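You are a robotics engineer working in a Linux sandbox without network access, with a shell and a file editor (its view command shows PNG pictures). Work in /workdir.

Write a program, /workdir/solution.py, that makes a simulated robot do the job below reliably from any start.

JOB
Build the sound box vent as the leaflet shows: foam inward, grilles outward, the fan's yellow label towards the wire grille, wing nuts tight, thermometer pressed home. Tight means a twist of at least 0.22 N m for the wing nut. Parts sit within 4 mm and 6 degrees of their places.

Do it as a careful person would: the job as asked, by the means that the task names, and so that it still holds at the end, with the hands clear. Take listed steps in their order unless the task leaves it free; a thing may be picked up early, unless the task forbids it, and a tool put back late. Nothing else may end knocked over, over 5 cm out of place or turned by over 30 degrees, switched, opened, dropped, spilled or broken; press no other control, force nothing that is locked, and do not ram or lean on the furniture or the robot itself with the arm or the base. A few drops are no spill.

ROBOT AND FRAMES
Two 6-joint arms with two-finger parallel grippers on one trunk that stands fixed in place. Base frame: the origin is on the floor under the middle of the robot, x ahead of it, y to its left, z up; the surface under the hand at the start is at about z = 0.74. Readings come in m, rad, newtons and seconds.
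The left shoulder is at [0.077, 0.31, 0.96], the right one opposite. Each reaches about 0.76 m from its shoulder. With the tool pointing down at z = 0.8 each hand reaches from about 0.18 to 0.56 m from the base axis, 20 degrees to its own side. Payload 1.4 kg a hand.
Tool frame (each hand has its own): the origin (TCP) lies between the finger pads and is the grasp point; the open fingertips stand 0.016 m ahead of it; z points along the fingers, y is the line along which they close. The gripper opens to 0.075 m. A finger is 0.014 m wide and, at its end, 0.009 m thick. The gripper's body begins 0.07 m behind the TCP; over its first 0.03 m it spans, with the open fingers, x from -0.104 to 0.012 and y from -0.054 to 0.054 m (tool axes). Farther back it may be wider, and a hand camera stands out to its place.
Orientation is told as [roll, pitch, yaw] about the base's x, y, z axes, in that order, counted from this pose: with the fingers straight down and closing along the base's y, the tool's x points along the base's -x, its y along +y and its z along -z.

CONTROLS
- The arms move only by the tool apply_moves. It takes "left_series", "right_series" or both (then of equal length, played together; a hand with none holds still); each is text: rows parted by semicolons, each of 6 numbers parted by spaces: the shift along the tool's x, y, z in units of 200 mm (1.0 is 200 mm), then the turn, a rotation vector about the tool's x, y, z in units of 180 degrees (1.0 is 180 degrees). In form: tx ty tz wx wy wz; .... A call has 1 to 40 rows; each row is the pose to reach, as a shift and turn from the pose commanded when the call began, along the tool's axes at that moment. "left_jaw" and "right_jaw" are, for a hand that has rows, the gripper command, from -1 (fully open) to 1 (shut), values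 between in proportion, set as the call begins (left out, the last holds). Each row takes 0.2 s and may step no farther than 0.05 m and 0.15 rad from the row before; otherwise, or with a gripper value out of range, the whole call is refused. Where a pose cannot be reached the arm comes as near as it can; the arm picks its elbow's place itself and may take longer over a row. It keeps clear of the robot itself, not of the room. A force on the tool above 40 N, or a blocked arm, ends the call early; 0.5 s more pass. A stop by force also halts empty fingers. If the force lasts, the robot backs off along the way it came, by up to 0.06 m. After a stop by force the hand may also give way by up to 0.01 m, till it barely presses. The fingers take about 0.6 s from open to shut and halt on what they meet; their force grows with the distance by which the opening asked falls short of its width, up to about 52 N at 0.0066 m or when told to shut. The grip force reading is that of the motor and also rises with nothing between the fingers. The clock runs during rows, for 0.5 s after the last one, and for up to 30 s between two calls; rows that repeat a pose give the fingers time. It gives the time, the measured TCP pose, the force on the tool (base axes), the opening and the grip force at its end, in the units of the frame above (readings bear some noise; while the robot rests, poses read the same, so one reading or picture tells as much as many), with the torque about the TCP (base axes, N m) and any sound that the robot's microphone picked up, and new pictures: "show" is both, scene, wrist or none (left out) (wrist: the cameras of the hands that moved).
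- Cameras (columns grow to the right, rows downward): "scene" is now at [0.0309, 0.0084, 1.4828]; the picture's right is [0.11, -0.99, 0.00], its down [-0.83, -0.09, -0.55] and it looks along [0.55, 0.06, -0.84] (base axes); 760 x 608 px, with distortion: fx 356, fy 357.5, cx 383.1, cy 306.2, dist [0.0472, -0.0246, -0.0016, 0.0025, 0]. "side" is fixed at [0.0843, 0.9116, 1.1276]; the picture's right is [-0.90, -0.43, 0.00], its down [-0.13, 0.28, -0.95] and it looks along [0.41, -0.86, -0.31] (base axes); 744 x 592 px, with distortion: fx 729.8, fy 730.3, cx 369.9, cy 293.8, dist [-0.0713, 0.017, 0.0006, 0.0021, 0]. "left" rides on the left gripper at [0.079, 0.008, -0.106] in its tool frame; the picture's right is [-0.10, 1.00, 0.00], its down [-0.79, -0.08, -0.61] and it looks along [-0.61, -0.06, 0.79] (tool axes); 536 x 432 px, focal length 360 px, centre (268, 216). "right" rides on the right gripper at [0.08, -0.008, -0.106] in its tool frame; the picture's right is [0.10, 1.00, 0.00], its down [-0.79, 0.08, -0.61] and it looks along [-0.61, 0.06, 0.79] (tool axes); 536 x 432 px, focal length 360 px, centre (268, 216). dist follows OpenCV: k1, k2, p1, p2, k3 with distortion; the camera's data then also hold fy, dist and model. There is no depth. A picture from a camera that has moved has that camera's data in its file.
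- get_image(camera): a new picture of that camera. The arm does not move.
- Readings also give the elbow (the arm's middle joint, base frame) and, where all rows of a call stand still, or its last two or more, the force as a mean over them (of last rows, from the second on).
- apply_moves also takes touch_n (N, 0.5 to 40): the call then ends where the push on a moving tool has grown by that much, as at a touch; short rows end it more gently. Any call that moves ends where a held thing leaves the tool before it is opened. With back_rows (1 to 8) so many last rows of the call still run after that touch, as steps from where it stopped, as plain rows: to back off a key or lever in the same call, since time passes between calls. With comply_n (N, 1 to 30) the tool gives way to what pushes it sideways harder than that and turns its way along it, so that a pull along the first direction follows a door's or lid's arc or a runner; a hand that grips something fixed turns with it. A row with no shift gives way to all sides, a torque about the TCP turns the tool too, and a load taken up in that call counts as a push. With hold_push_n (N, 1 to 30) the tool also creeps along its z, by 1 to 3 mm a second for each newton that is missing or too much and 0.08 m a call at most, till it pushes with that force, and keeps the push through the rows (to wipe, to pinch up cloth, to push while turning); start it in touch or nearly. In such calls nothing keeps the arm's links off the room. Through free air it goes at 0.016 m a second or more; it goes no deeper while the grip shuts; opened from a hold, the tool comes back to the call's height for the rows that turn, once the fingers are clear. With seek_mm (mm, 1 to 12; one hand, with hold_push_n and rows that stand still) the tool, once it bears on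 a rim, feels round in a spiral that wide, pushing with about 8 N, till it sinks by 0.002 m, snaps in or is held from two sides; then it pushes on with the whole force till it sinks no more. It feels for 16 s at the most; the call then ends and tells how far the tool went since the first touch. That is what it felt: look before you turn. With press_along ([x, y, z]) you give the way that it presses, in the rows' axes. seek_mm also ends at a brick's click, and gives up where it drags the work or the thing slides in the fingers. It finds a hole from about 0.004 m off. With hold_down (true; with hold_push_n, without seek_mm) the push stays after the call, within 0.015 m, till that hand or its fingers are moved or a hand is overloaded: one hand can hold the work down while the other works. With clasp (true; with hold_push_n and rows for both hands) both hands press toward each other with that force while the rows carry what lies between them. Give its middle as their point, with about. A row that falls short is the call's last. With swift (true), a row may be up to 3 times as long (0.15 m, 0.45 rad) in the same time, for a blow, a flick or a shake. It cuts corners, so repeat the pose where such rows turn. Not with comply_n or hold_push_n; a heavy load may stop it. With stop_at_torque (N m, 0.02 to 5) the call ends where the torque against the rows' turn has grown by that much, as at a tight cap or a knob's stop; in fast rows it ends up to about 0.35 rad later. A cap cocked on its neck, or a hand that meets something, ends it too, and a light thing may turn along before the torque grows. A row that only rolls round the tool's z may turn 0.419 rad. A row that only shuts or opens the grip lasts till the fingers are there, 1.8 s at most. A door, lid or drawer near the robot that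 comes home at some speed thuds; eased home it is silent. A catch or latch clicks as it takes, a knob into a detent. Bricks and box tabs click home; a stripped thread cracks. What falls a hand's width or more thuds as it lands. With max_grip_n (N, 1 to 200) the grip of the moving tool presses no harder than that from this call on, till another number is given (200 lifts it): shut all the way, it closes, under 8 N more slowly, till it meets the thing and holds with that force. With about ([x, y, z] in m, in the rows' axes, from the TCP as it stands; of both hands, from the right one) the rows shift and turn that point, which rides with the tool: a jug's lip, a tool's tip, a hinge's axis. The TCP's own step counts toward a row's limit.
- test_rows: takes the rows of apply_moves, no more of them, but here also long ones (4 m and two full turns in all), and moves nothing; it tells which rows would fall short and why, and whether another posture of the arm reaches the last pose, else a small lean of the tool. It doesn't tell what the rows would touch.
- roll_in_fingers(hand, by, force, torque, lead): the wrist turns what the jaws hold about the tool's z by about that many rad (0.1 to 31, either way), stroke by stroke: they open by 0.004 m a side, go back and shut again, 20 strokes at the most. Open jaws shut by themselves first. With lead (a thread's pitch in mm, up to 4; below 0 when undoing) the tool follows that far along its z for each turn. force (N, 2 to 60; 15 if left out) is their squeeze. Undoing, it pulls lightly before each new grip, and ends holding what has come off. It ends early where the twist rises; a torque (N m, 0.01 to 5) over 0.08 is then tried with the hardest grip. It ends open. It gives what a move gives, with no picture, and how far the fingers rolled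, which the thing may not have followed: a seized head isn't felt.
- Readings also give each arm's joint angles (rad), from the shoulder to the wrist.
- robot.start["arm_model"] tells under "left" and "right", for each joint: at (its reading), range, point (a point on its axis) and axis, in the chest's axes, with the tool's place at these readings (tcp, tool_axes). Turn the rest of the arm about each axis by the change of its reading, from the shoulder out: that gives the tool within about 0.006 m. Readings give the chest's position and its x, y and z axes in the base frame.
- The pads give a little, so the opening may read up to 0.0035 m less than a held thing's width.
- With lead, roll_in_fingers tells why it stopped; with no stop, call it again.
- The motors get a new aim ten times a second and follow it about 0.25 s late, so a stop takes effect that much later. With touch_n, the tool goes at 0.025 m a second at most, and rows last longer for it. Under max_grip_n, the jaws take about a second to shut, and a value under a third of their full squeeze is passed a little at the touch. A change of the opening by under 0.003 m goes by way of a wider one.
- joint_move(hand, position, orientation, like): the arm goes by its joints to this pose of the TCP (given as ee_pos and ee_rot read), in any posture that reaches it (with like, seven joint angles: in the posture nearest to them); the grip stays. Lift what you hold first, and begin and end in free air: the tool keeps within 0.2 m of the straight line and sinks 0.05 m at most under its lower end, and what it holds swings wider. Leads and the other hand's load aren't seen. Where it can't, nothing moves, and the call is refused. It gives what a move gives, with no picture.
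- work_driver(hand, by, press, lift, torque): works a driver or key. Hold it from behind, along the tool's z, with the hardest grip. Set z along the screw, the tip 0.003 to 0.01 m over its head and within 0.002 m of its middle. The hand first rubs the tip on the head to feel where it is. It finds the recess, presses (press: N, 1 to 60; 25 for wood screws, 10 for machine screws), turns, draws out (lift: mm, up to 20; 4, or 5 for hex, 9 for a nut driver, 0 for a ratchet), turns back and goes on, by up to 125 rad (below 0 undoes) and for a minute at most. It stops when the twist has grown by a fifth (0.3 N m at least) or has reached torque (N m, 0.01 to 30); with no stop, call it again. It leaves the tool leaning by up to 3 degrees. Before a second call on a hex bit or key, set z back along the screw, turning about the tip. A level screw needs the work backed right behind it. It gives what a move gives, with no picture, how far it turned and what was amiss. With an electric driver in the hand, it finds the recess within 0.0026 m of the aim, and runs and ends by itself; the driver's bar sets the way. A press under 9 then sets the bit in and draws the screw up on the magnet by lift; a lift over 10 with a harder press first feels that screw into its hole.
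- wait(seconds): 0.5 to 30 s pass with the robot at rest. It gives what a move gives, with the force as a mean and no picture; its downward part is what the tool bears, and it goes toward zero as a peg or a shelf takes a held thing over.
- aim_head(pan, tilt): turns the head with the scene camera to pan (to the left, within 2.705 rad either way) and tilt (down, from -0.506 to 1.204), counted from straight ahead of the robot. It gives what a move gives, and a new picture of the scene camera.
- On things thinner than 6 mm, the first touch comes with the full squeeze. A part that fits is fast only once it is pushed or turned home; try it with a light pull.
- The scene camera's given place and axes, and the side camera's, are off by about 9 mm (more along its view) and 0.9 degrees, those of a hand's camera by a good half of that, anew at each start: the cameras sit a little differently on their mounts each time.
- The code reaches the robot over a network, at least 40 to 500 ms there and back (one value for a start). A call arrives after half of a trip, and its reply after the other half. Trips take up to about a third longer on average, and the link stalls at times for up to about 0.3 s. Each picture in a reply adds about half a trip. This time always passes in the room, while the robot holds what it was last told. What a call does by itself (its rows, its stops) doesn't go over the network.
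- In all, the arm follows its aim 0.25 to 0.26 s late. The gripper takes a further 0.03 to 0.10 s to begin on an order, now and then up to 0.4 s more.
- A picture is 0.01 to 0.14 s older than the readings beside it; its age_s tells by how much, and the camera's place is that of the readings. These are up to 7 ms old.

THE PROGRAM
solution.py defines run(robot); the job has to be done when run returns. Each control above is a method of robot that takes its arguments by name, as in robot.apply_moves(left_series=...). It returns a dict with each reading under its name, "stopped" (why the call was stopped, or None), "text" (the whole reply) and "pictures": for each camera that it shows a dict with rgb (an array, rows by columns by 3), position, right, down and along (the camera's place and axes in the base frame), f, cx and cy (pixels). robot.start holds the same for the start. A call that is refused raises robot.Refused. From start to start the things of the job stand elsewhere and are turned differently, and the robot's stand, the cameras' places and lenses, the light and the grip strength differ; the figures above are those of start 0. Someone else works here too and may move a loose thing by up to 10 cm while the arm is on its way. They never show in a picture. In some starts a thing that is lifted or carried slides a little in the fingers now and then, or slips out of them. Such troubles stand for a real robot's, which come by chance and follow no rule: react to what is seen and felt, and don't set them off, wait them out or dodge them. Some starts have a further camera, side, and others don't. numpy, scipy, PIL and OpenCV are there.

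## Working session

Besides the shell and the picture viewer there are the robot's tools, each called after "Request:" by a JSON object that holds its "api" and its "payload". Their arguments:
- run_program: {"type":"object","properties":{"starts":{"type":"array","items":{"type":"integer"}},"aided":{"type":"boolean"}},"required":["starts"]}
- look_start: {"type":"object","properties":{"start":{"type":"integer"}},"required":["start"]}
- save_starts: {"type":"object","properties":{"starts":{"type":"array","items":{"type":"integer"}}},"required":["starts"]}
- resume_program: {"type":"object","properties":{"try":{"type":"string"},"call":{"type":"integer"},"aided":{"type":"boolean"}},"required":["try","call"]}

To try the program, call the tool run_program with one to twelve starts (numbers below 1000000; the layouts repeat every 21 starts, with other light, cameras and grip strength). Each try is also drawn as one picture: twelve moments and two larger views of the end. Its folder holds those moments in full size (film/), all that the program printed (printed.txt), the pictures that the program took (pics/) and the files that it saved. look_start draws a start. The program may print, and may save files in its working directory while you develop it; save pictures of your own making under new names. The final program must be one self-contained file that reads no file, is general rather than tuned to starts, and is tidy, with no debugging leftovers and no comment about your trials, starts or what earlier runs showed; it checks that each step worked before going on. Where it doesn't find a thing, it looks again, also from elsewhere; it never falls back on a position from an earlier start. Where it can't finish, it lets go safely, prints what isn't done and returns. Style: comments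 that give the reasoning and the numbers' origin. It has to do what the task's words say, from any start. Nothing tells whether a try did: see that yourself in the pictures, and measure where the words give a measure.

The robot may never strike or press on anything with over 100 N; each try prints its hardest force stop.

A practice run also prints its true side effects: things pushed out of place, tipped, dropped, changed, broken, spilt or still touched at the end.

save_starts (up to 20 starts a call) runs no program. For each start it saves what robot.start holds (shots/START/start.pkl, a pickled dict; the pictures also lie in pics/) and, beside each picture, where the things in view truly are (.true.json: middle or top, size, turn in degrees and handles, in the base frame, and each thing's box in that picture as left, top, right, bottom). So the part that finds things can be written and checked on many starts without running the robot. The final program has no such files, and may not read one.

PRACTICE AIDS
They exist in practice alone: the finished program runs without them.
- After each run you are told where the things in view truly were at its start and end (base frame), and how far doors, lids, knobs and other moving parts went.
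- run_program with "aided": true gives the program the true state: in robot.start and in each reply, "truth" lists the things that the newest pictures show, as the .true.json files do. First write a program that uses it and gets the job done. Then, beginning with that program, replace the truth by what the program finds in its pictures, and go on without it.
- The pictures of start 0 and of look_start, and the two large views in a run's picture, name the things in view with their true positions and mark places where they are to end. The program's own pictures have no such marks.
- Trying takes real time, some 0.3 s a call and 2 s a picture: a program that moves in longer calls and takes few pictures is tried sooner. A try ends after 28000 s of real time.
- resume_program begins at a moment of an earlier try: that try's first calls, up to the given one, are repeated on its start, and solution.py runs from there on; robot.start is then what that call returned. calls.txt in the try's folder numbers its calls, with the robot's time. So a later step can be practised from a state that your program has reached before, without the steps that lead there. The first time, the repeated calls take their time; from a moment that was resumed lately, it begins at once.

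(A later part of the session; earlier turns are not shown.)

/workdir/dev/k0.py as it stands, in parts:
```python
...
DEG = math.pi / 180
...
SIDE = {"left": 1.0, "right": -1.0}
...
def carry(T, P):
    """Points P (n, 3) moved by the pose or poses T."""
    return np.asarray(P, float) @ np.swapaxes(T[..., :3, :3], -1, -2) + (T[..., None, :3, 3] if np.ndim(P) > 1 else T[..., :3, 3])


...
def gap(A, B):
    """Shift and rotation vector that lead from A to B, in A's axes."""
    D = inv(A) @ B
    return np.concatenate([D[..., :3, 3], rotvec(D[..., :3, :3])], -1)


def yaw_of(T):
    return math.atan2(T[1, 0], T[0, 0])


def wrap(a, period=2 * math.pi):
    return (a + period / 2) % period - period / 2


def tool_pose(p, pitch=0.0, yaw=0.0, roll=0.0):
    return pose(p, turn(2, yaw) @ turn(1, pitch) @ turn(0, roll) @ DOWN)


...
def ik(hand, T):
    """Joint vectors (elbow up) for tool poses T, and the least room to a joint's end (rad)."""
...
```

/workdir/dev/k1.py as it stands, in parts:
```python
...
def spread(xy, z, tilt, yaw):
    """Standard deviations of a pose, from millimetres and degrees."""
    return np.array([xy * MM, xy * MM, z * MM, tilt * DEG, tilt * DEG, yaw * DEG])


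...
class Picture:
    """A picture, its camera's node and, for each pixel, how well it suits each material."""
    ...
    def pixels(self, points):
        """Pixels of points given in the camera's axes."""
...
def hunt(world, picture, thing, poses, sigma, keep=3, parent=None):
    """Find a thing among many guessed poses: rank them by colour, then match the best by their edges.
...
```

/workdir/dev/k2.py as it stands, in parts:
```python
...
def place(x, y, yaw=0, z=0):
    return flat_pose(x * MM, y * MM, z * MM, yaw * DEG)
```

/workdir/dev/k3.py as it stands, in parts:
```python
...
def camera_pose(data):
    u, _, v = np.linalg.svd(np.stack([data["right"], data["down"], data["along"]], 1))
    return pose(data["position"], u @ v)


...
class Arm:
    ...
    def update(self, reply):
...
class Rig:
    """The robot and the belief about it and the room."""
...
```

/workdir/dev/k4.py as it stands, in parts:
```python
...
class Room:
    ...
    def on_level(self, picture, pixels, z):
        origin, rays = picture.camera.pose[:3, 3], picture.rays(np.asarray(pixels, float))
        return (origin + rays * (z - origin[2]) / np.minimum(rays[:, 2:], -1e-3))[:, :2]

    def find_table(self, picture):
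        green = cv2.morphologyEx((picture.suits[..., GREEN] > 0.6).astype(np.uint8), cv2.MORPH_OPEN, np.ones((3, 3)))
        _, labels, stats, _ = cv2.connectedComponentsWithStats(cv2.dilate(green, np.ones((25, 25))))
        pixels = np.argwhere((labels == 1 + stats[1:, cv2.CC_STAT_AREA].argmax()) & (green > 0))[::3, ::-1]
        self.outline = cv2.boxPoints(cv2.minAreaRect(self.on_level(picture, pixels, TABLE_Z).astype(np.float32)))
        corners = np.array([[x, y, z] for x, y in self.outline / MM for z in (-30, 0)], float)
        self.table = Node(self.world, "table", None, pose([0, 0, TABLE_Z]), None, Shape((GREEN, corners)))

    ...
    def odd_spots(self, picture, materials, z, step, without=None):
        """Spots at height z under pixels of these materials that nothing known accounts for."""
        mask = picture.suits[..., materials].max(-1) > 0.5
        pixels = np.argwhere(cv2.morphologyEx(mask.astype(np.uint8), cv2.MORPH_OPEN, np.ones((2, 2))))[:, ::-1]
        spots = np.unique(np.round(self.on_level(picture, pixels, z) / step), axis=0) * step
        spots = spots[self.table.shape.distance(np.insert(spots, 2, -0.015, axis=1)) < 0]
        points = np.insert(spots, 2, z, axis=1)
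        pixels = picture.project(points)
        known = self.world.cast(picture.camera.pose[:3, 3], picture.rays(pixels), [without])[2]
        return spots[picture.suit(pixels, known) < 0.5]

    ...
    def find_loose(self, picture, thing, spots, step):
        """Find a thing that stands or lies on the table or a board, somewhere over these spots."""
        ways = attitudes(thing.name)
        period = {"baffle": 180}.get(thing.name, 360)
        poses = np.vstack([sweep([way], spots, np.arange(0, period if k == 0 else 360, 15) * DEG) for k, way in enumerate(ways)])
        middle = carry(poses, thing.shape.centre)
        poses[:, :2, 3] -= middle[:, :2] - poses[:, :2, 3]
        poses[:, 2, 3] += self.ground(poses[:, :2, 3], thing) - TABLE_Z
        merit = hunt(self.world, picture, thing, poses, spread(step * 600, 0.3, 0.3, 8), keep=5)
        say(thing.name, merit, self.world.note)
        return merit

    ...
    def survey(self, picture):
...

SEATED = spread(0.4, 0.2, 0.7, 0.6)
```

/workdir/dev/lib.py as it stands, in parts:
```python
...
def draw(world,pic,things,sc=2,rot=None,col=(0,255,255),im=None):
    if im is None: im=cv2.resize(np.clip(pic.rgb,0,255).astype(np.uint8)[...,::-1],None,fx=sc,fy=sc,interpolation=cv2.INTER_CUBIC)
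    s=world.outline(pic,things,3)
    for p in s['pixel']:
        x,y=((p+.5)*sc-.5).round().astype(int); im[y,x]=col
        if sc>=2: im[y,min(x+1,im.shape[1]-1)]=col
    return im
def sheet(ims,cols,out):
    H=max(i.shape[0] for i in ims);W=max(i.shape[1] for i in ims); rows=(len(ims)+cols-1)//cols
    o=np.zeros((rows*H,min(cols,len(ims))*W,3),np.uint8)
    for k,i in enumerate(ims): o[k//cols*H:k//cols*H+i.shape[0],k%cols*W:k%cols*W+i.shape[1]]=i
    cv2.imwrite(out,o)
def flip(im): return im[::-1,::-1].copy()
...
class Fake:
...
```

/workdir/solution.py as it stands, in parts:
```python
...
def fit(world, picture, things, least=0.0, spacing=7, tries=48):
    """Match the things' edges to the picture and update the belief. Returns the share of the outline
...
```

View /workdir/tmp/a.png

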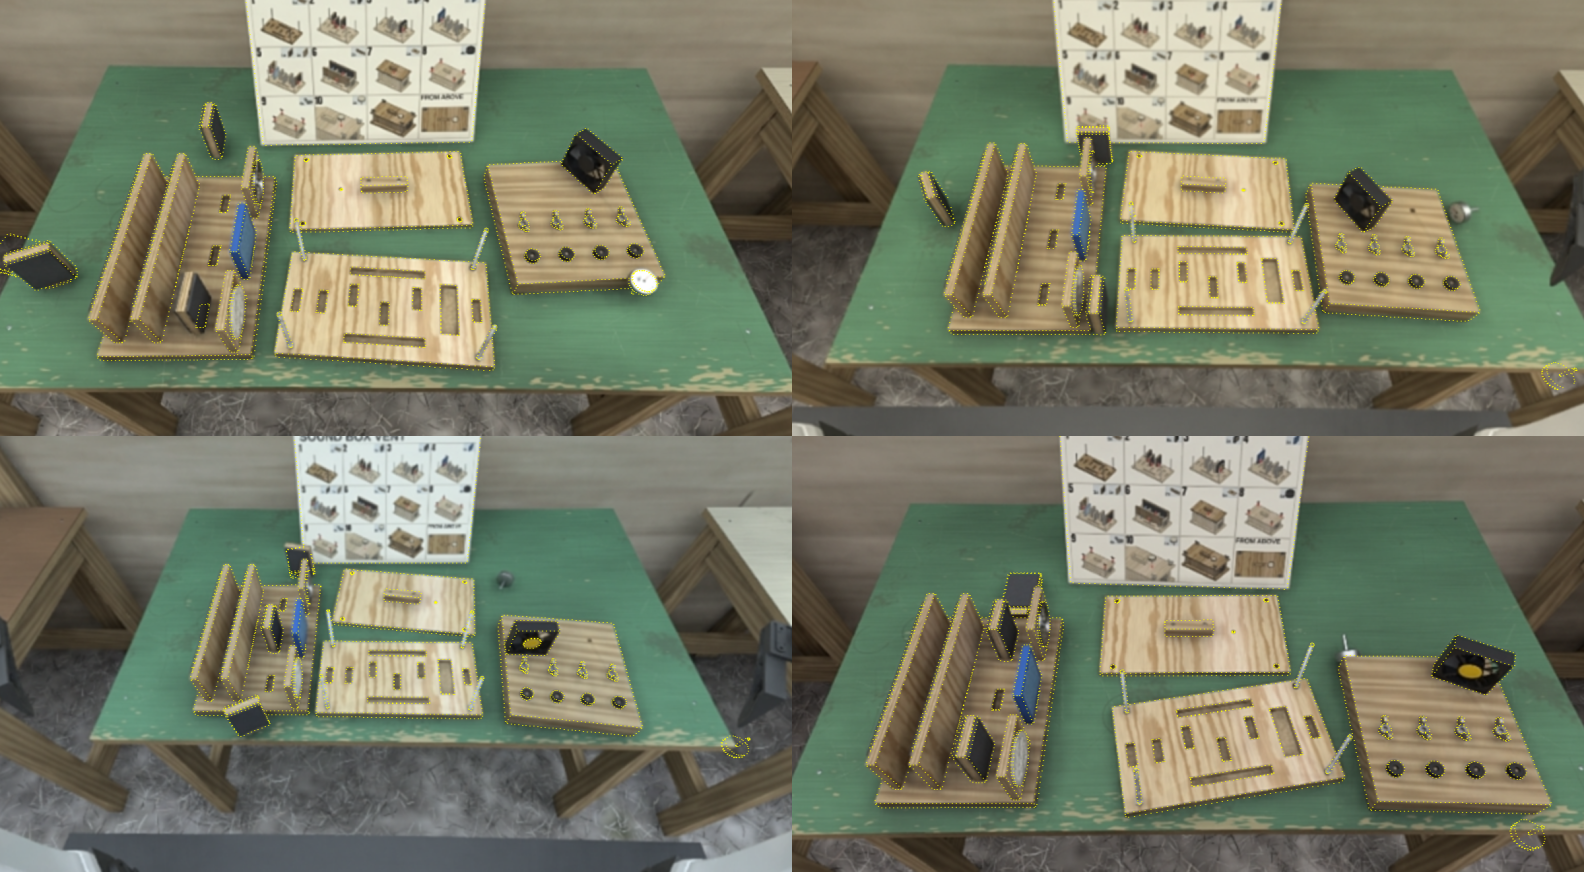

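```bash
cd /workdir && python - <<'E'
s=open('dev/k4.py').read()
s=s.replace("self.outline = cv2.boxPoints(cv2.minAreaRect(self.on_level(picture, pixels, TABLE_Z).astype(np.float32)))","rim = cv2.approxPolyDP(cv2.convexHull(pixels.astype(np.int32)), 2, True)[:, 0]\n        self.outline = self.on_level(picture, rim, TABLE_Z)")
s=s.replace('''        merit = hunt(self.world, picture, thing, poses, spread(step * 600''','''        if thing.name == "baffle":
            poses = np.vstack([poses, [self.things["rack"][0].pose @ place(*at) for at in RACK_BAFFLES]])
        merit = hunt(self.world, picture, thing, poses, spread(step * 600''')
s=s.replace("np.insert(spots, 2, -0.015, axis=1)) < 0]","np.insert(spots, 2, -0.015, axis=1)) < -0.012]")
s=s.replace("SEATED = spread","""def look(room, arm, picture):
    world = room.world
    out = [fit(world, picture, arm.fingers, 0.2, tries=12)]
    out.append(fit(world, picture, [t for kind in ("floor", "lid", "tray", "rack", "buffer", "filter", "wall") for t in room.things[kind]], 0.2, tries=100))
    for kind in ("fan", "baffle", "nut", "louvre", "grille", "thermometer"):
        for t in room.things[kind]: out.append(fit(world, picture, [t], 0.2, tries=16))
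    return out


SEATED = spread""")
open('dev/k4.py','w').write(s)
E
cat > tmp/c10.py <<'E'
exec(open('/workdir/dev/lib.py').read())
import copy
ims=[];views=[]
_say=say; say=lambda *a:None
for st in sys.argv[1:]:
    L=pickle.load(open(f'runs/{st}/log.pkl','rb')); rig=Rig(Fake(L)); room=Room(rig); done=False; print('==',st); cnt=0
    for n,k,o in L[1:]:
        if 'left_ee_pos' in o:
            for a in rig.arms.values(): a.update(o)
        for c,p in o.get('pictures',{}).items():
            if c=='scene' and not done:
                rig.head.read=camera_pose(p); pic=Picture(p,rig.head); room.survey(pic); done=True
            elif c in SIDE and done:
                a=rig.arms[c]; pic=Picture(p,a.camera); T=a.pose; t=time.time()
                r=look(room,a,pic); print(c,np.array(r).round(2),'dT',(gap(T,a.pose)*1e3).round(1),'%.1fs'%(time.time()-t))
                ims.append(flip(draw(rig.world,pic,[t for v in room.things.values() for t in v],1)))
                views.append((p,[(n.name,n.pose,n.shape,n is a.camera) for n in rig.world.nodes],r))
    for a in rig.arms.values(): print(a.offsets/DEG)
    for name,kind in(('vent floor','floor'),('vent lid','lid'),('cooling fan','fan'),('foam baffle','baffle')):
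        tr=[t for t in L[0][2]['truth'] if t['name']==name]
        for t in room.things[kind]:
            c=carry(t.pose,t.shape.centre); b=min(tr,key=lambda x:np.linalg.norm(x['centre']-c)); print('  ',kind,((c-b['centre'])*1e3).round(0),round(wrap(yaw_of(t.pose)/DEG-b['yaw'],360)),end='')
    print()
sheet(ims[:12],4,'tmp/a.png')
for v in views:
    for i,x in enumerate(v[1]): v[1][i]=(x[0],x[1],x[2].solids if x[2] else None,x[3])
pickle.dump(views,open('tmp/views_%s.pkl'%sys.argv[1],'wb'))
E
export OMP_NUM_THREADS=1 OPENBLAS_NUM_THREADS=1; python tmp/c10.py 008_start44 008_start50 008_start42
```

```text
== 008_start44
left [0.24 0.38 0.   0.06 0.   0.   0.   0.   0.   0.   0.   0.31 0.  ] dT [  1.1  20.3   5.1 -69.   20.9   1.7] 0.9s
left [0.47 0.46 0.   0.23 0.27 0.   0.   0.   0.   0.   0.   0.56 0.  ] dT [-5.2  4.1  1.7  5.2 13.8 20.5] 0.8s
right [0.32 0.72 0.   0.   0.   0.34 0.   0.   0.   0.07 0.86 0.   0.  ] dT [ -8.7   6.1  -2.4  31.7  48.3 -43.4] 1.0s
right [0.33 0.67 0.68 0.48 0.   0.   0.   0.   0.01 0.06 0.   0.7  0.  ] dT [ 5.5  4.5  2.3 15.6 -0.6  4.1] 1.0s
right [0.46 0.08 0.01 0.   0.   0.   0.13 0.01 0.   0.   0.   0.   0.  ] dT [0.1 0.  0.1 0.4 0.6 0.7] 0.6s
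[ 0.191  1.716 -1.843  2.834  2.438 -1.717]
[ 2.741  2.764 -3.478  2.988 -2.573 -0.655]
   floor [-1. 13. -0.] -1   lid [-1. 10.  1.] -1   fan [-4. 10. -0.] 179   baffle [4. 8. 0.] -2   baffle [ 8. 14. -0.] 179   baffle [ 1. 15. -0.] 178
== 008_start50
left [0.33 0.73 0.   0.   0.32 0.49 0.   0.   0.   0.   0.92 0.46 0.  ] dT [ 3.3  5.6  1.   3.3 32.7 18.2] 0.8s
left [0.42 0.55 0.   0.   0.07 0.37 0.   0.   0.   0.   0.55 0.48 0.  ] dT [-0.2  0.4 -1.2  2.2  5.4 -6.9] 0.8s
right [0.33 0.58 0.75 0.   0.04 0.   0.   0.   0.   0.   0.   0.56 0.  ] dT [  7.2   0.5   0.1  15.2  48.3 -34. ] 0.8s
right [0.45 0.7  0.7  0.   0.   0.   0.36 0.45 0.41 0.41 0.   0.   0.  ] dT [  1.3  -0.8  -0.  -12.9  10.    7.1] 0.7s
[ 0.266  0.824 -1.328  2.457 -0.8   -1.337]
[ 0.24   0.99  -1.348  3.212 -0.528  1.523]
   floor [-4. -1. -0.] -1   lid [-3. -2.  0.] 0   fan [-4. -2. -0.] 179   baffle [-1.  1. -0.] -1   baffle [ 35.   5. -38.] -157   baffle [-3. -0.  0.] -1
== 008_start42
left [0.19 0.74 0.84 0.   0.45 0.   0.   0.   0.   0.   0.   0.75 0.  ] dT [  6.   -4.1  -4.1  33.5  34.7 -10.1] 0.8s
left [0.32 0.75 0.   0.46 0.41 0.   0.   0.   0.   0.   0.   0.56 0.  ] dT [-0.2  0.8  2.9  1.2  7.  -5.7] 0.6s
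right [0.24 0.8  0.   0.   0.   0.   0.   0.   0.   0.   0.54 0.   0.  ] dT [ 10.4 -10.    0.1  -2.2  56.3   9.2] 0.8s
right [0.25 0.77 0.88 0.   0.47 0.   0.35 0.23 0.   0.   0.   0.62 0.  ] dT [  2.5   1.9   0.5 -13.3   9.7   5.5] 0.7s
right [0.38 0.85 0.69 0.   0.   0.   0.22 0.31 0.43 0.33 0.   0.   0.  ] dT [ 0.3  1.3 -1.8 -2.  -0.5  9.5] 0.5s
[ 0.338 -0.049  0.122  1.783 -2.683  0.067]
[-1.211  0.165  0.393  2.849  0.524  0.012]
   floor [-8. -6. -0.] -1   lid [-8. -8.  0.] 0   fan [-10.  -8.  -0.] 179   baffle [-5. -5.  0.] 180   baffle [-7. -6.  0.] 1   baffle [-7. -5. -0.] -2
```

View /workdir/tmp/a.png

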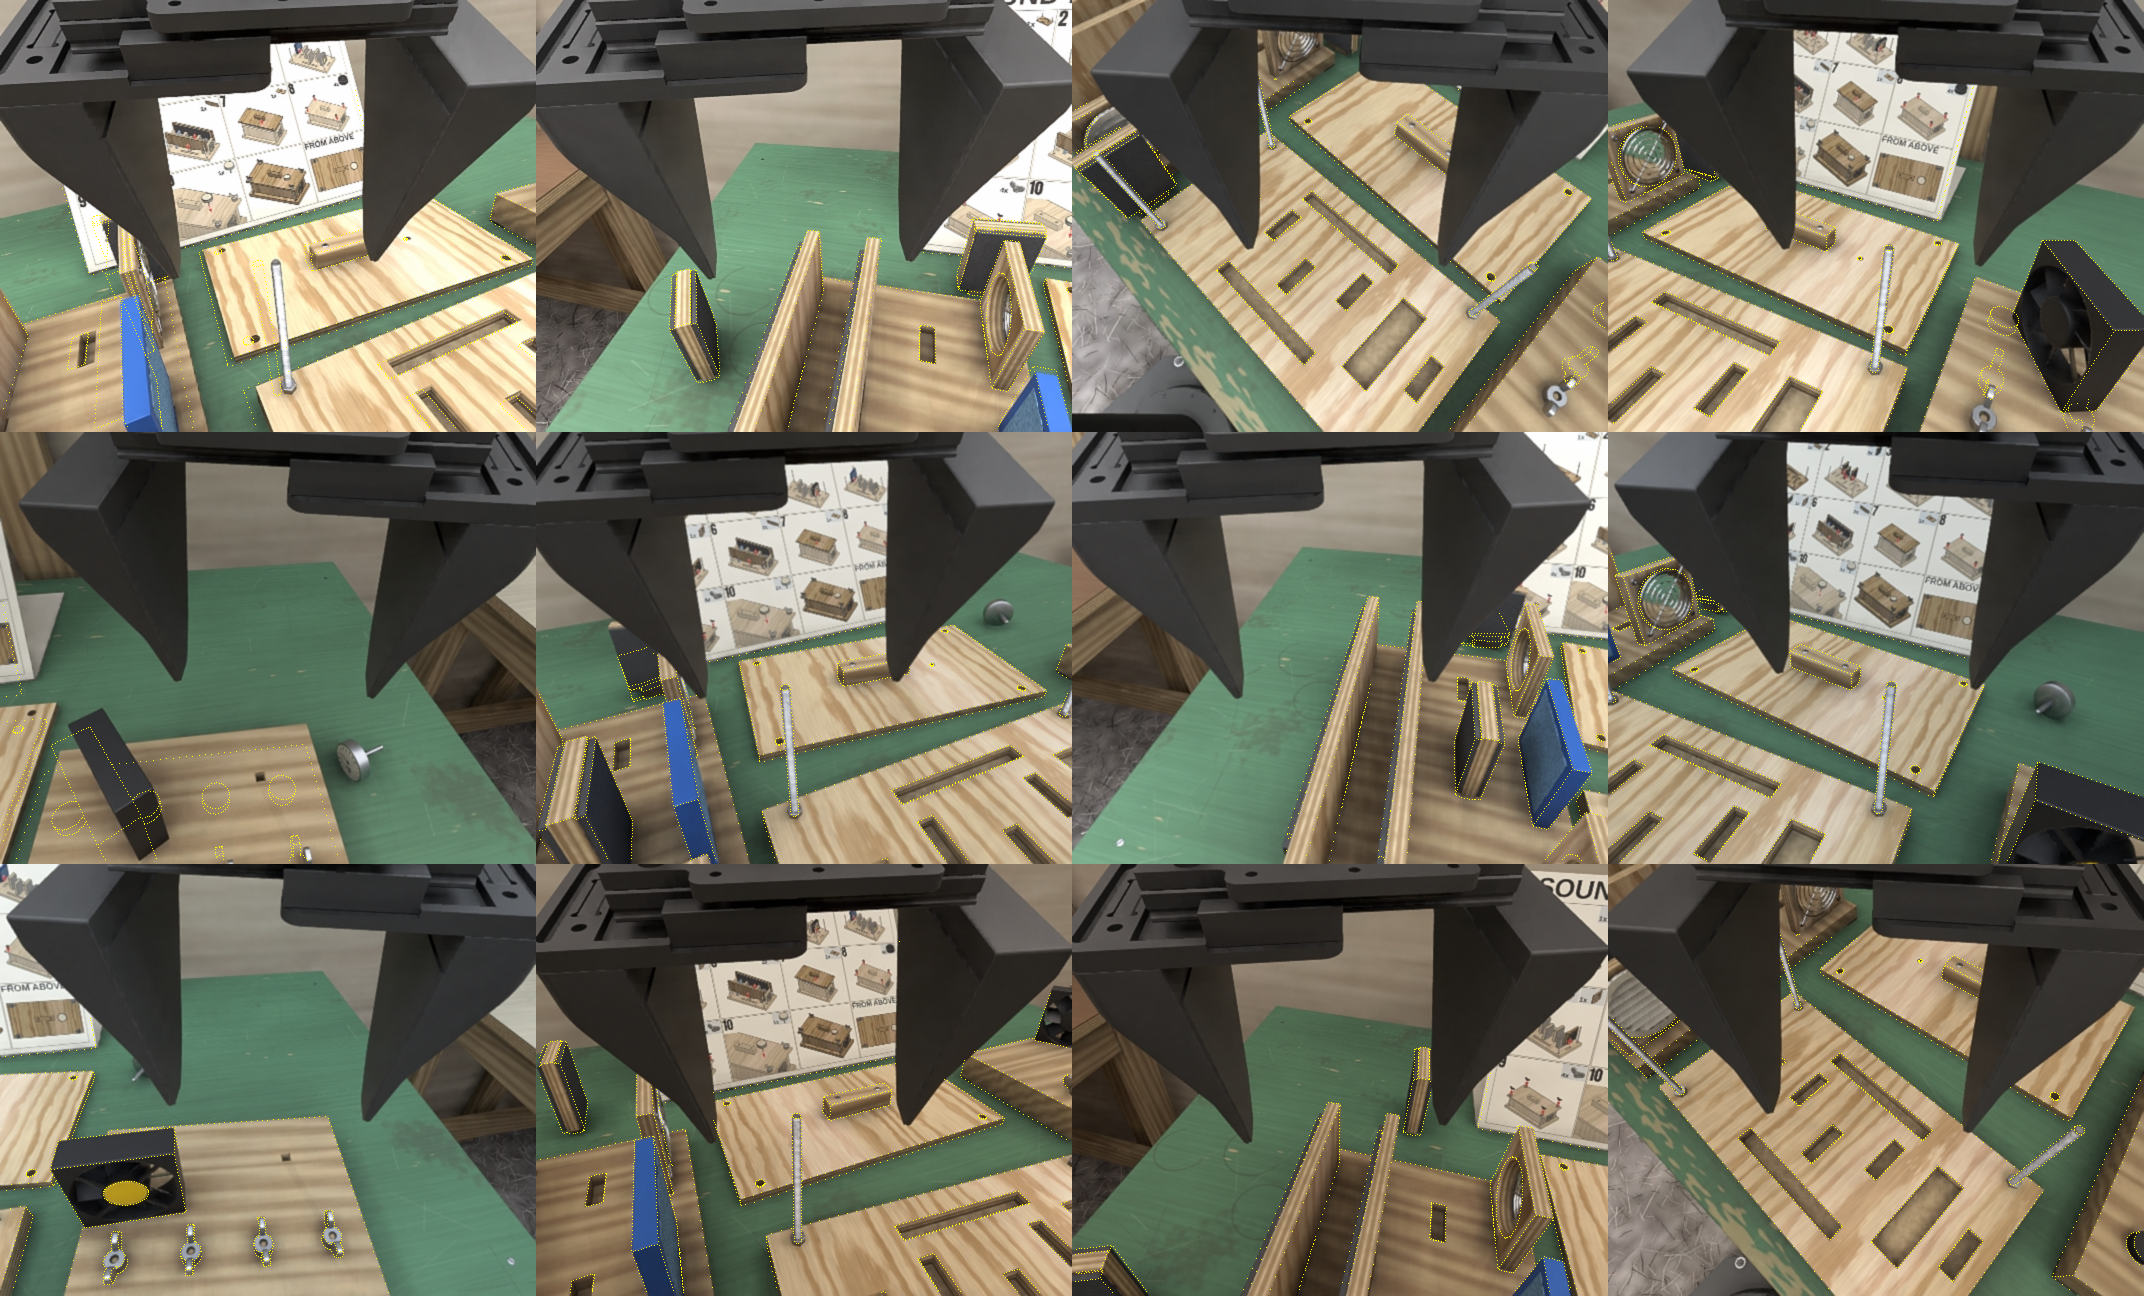

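```bash
cd /workdir && export OMP_NUM_THREADS=1 OPENBLAS_NUM_THREADS=1; cat > tmp/c11.py <<'E'
exec(open('/workdir/dev/lib.py').read())
for pitch in(5,0,-10,-20):
    out=[]
    for r in np.arange(.15,.56,.05):
        z=np.arange(.75,1.2,.005); T=tool_pose(np.stack([.06+r+0*z,.3+0*z,z],1),pitch*DEG); ok=ik('left',T)[1]>.03
        out.append('%.2f:%s'%(r,'%.3f-%.3f'%(z[ok].min(),z[ok].max()) if ok.any() else '-'))
    print(pitch,*out)
L=pickle.load(open('runs/007_start4/log.pkl','rb')); seen=set()
for n,k,o in L[1:]:
    t=o['text']; head=t[:t.find('t: ')]
    key=''.join(c for c in head if not c.isdigit())
    if key not in seen: seen.add(key); print(n,repr(o['stopped']),'|',head[:420])
print([k for k in o])
E
python tmp/c11.py
```

```text
5 0.15:0.750-1.000 0.20:0.750-1.010 0.25:0.750-1.005 0.30:0.750-0.990 0.35:0.750-0.965 0.40:0.750-0.925 0.45:0.750-0.845 0.50:- 0.55:-
0 0.15:0.750-1.015 0.20:0.750-1.025 0.25:0.750-1.025 0.30:0.750-1.015 0.35:0.750-0.995 0.40:0.750-0.960 0.45:0.750-0.900 0.50:- 0.55:-
-10 0.15:0.750-1.040 0.20:0.750-1.060 0.25:0.750-1.065 0.30:0.750-1.060 0.35:0.750-1.045 0.40:0.750-1.020 0.45:0.750-0.980 0.50:0.750-0.895 0.55:-
-20 0.15:0.750-1.075 0.20:0.750-1.095 0.25:0.750-1.105 0.30:0.750-1.105 0.35:0.750-1.095 0.40:0.750-1.080 0.45:0.750-1.045 0.50:0.750-0.985 0.55:0.750-0.875
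joint_move None | 
get_image None | take
['stopped', 'text', 't', 'left_ee_pos', 'left_ee_rot', 'left_wrist_force', 'left_wrist_torque', 'left_grip_width', 'left_grasp_force', 'left_joint angles', 'left_elbow', 'left hand out of reach, approached as far as the arm can', 'right_ee_pos', 'right_ee_rot', 'right_wrist_force', 'right_wrist_torque', 'right_grip_width', 'right_grasp_force', 'right_joint angles', 'right_elbow', "left joints allow a turn about the tool's z of", 'chest position', 'chest axes', 'head pan, tilt', 'stops so far', 'truth', 'pictures']
```

```bash
cd /workdir && python - <<'E'
import pickle
L=pickle.load(open('runs/007_start4/log.pkl','rb')); seen=set(L[0][2])
for i,(n,k,o) in enumerate(L[1:]):
    for key in o:
        if key not in seen: seen.add(key); print(i,n,key,':',str(o[key])[:300])
    if o['stopped']: print(i,'STOP',o['stopped'])
E
```

```text
2 apply_moves right joints allow a turn about the tool's z of : [2.269, -1.745]
8 get_image taken : 
10 apply_moves left_mean force : [-3.26, 1.26, -1.88]
10 apply_moves right_mean force : [2.17, 0.13, 0.85]
10 apply_moves left joints allow a turn about the tool's z of : [0.873, -3.316]
47 apply_moves left hand out of reach, approached as far as the arm can : row 5 (row 5: joint 4 at its end (1 is at the shoulder); short by 0.01 m and 0.0 rad)
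56 apply_moves stopped in row 5 (left hand) : the held thing left the tool; the commanded pose is now the measured one
56 STOP stopped in row 5 (left hand): the held thing left the tool; the commanded pose is now the measured one
66 apply_moves stops so far : 1, the hardest at 40 N
66 apply_moves stopped in row 2 (left hand) : the force on the tool passed its limit at 40 N (the readings are from after the stop); the commanded pose is now the measured one
66 STOP stopped in row 2 (left hand): the force on the tool passed its limit at 40 N (the readings are from after the stop); the commanded pose is now the measured one
```

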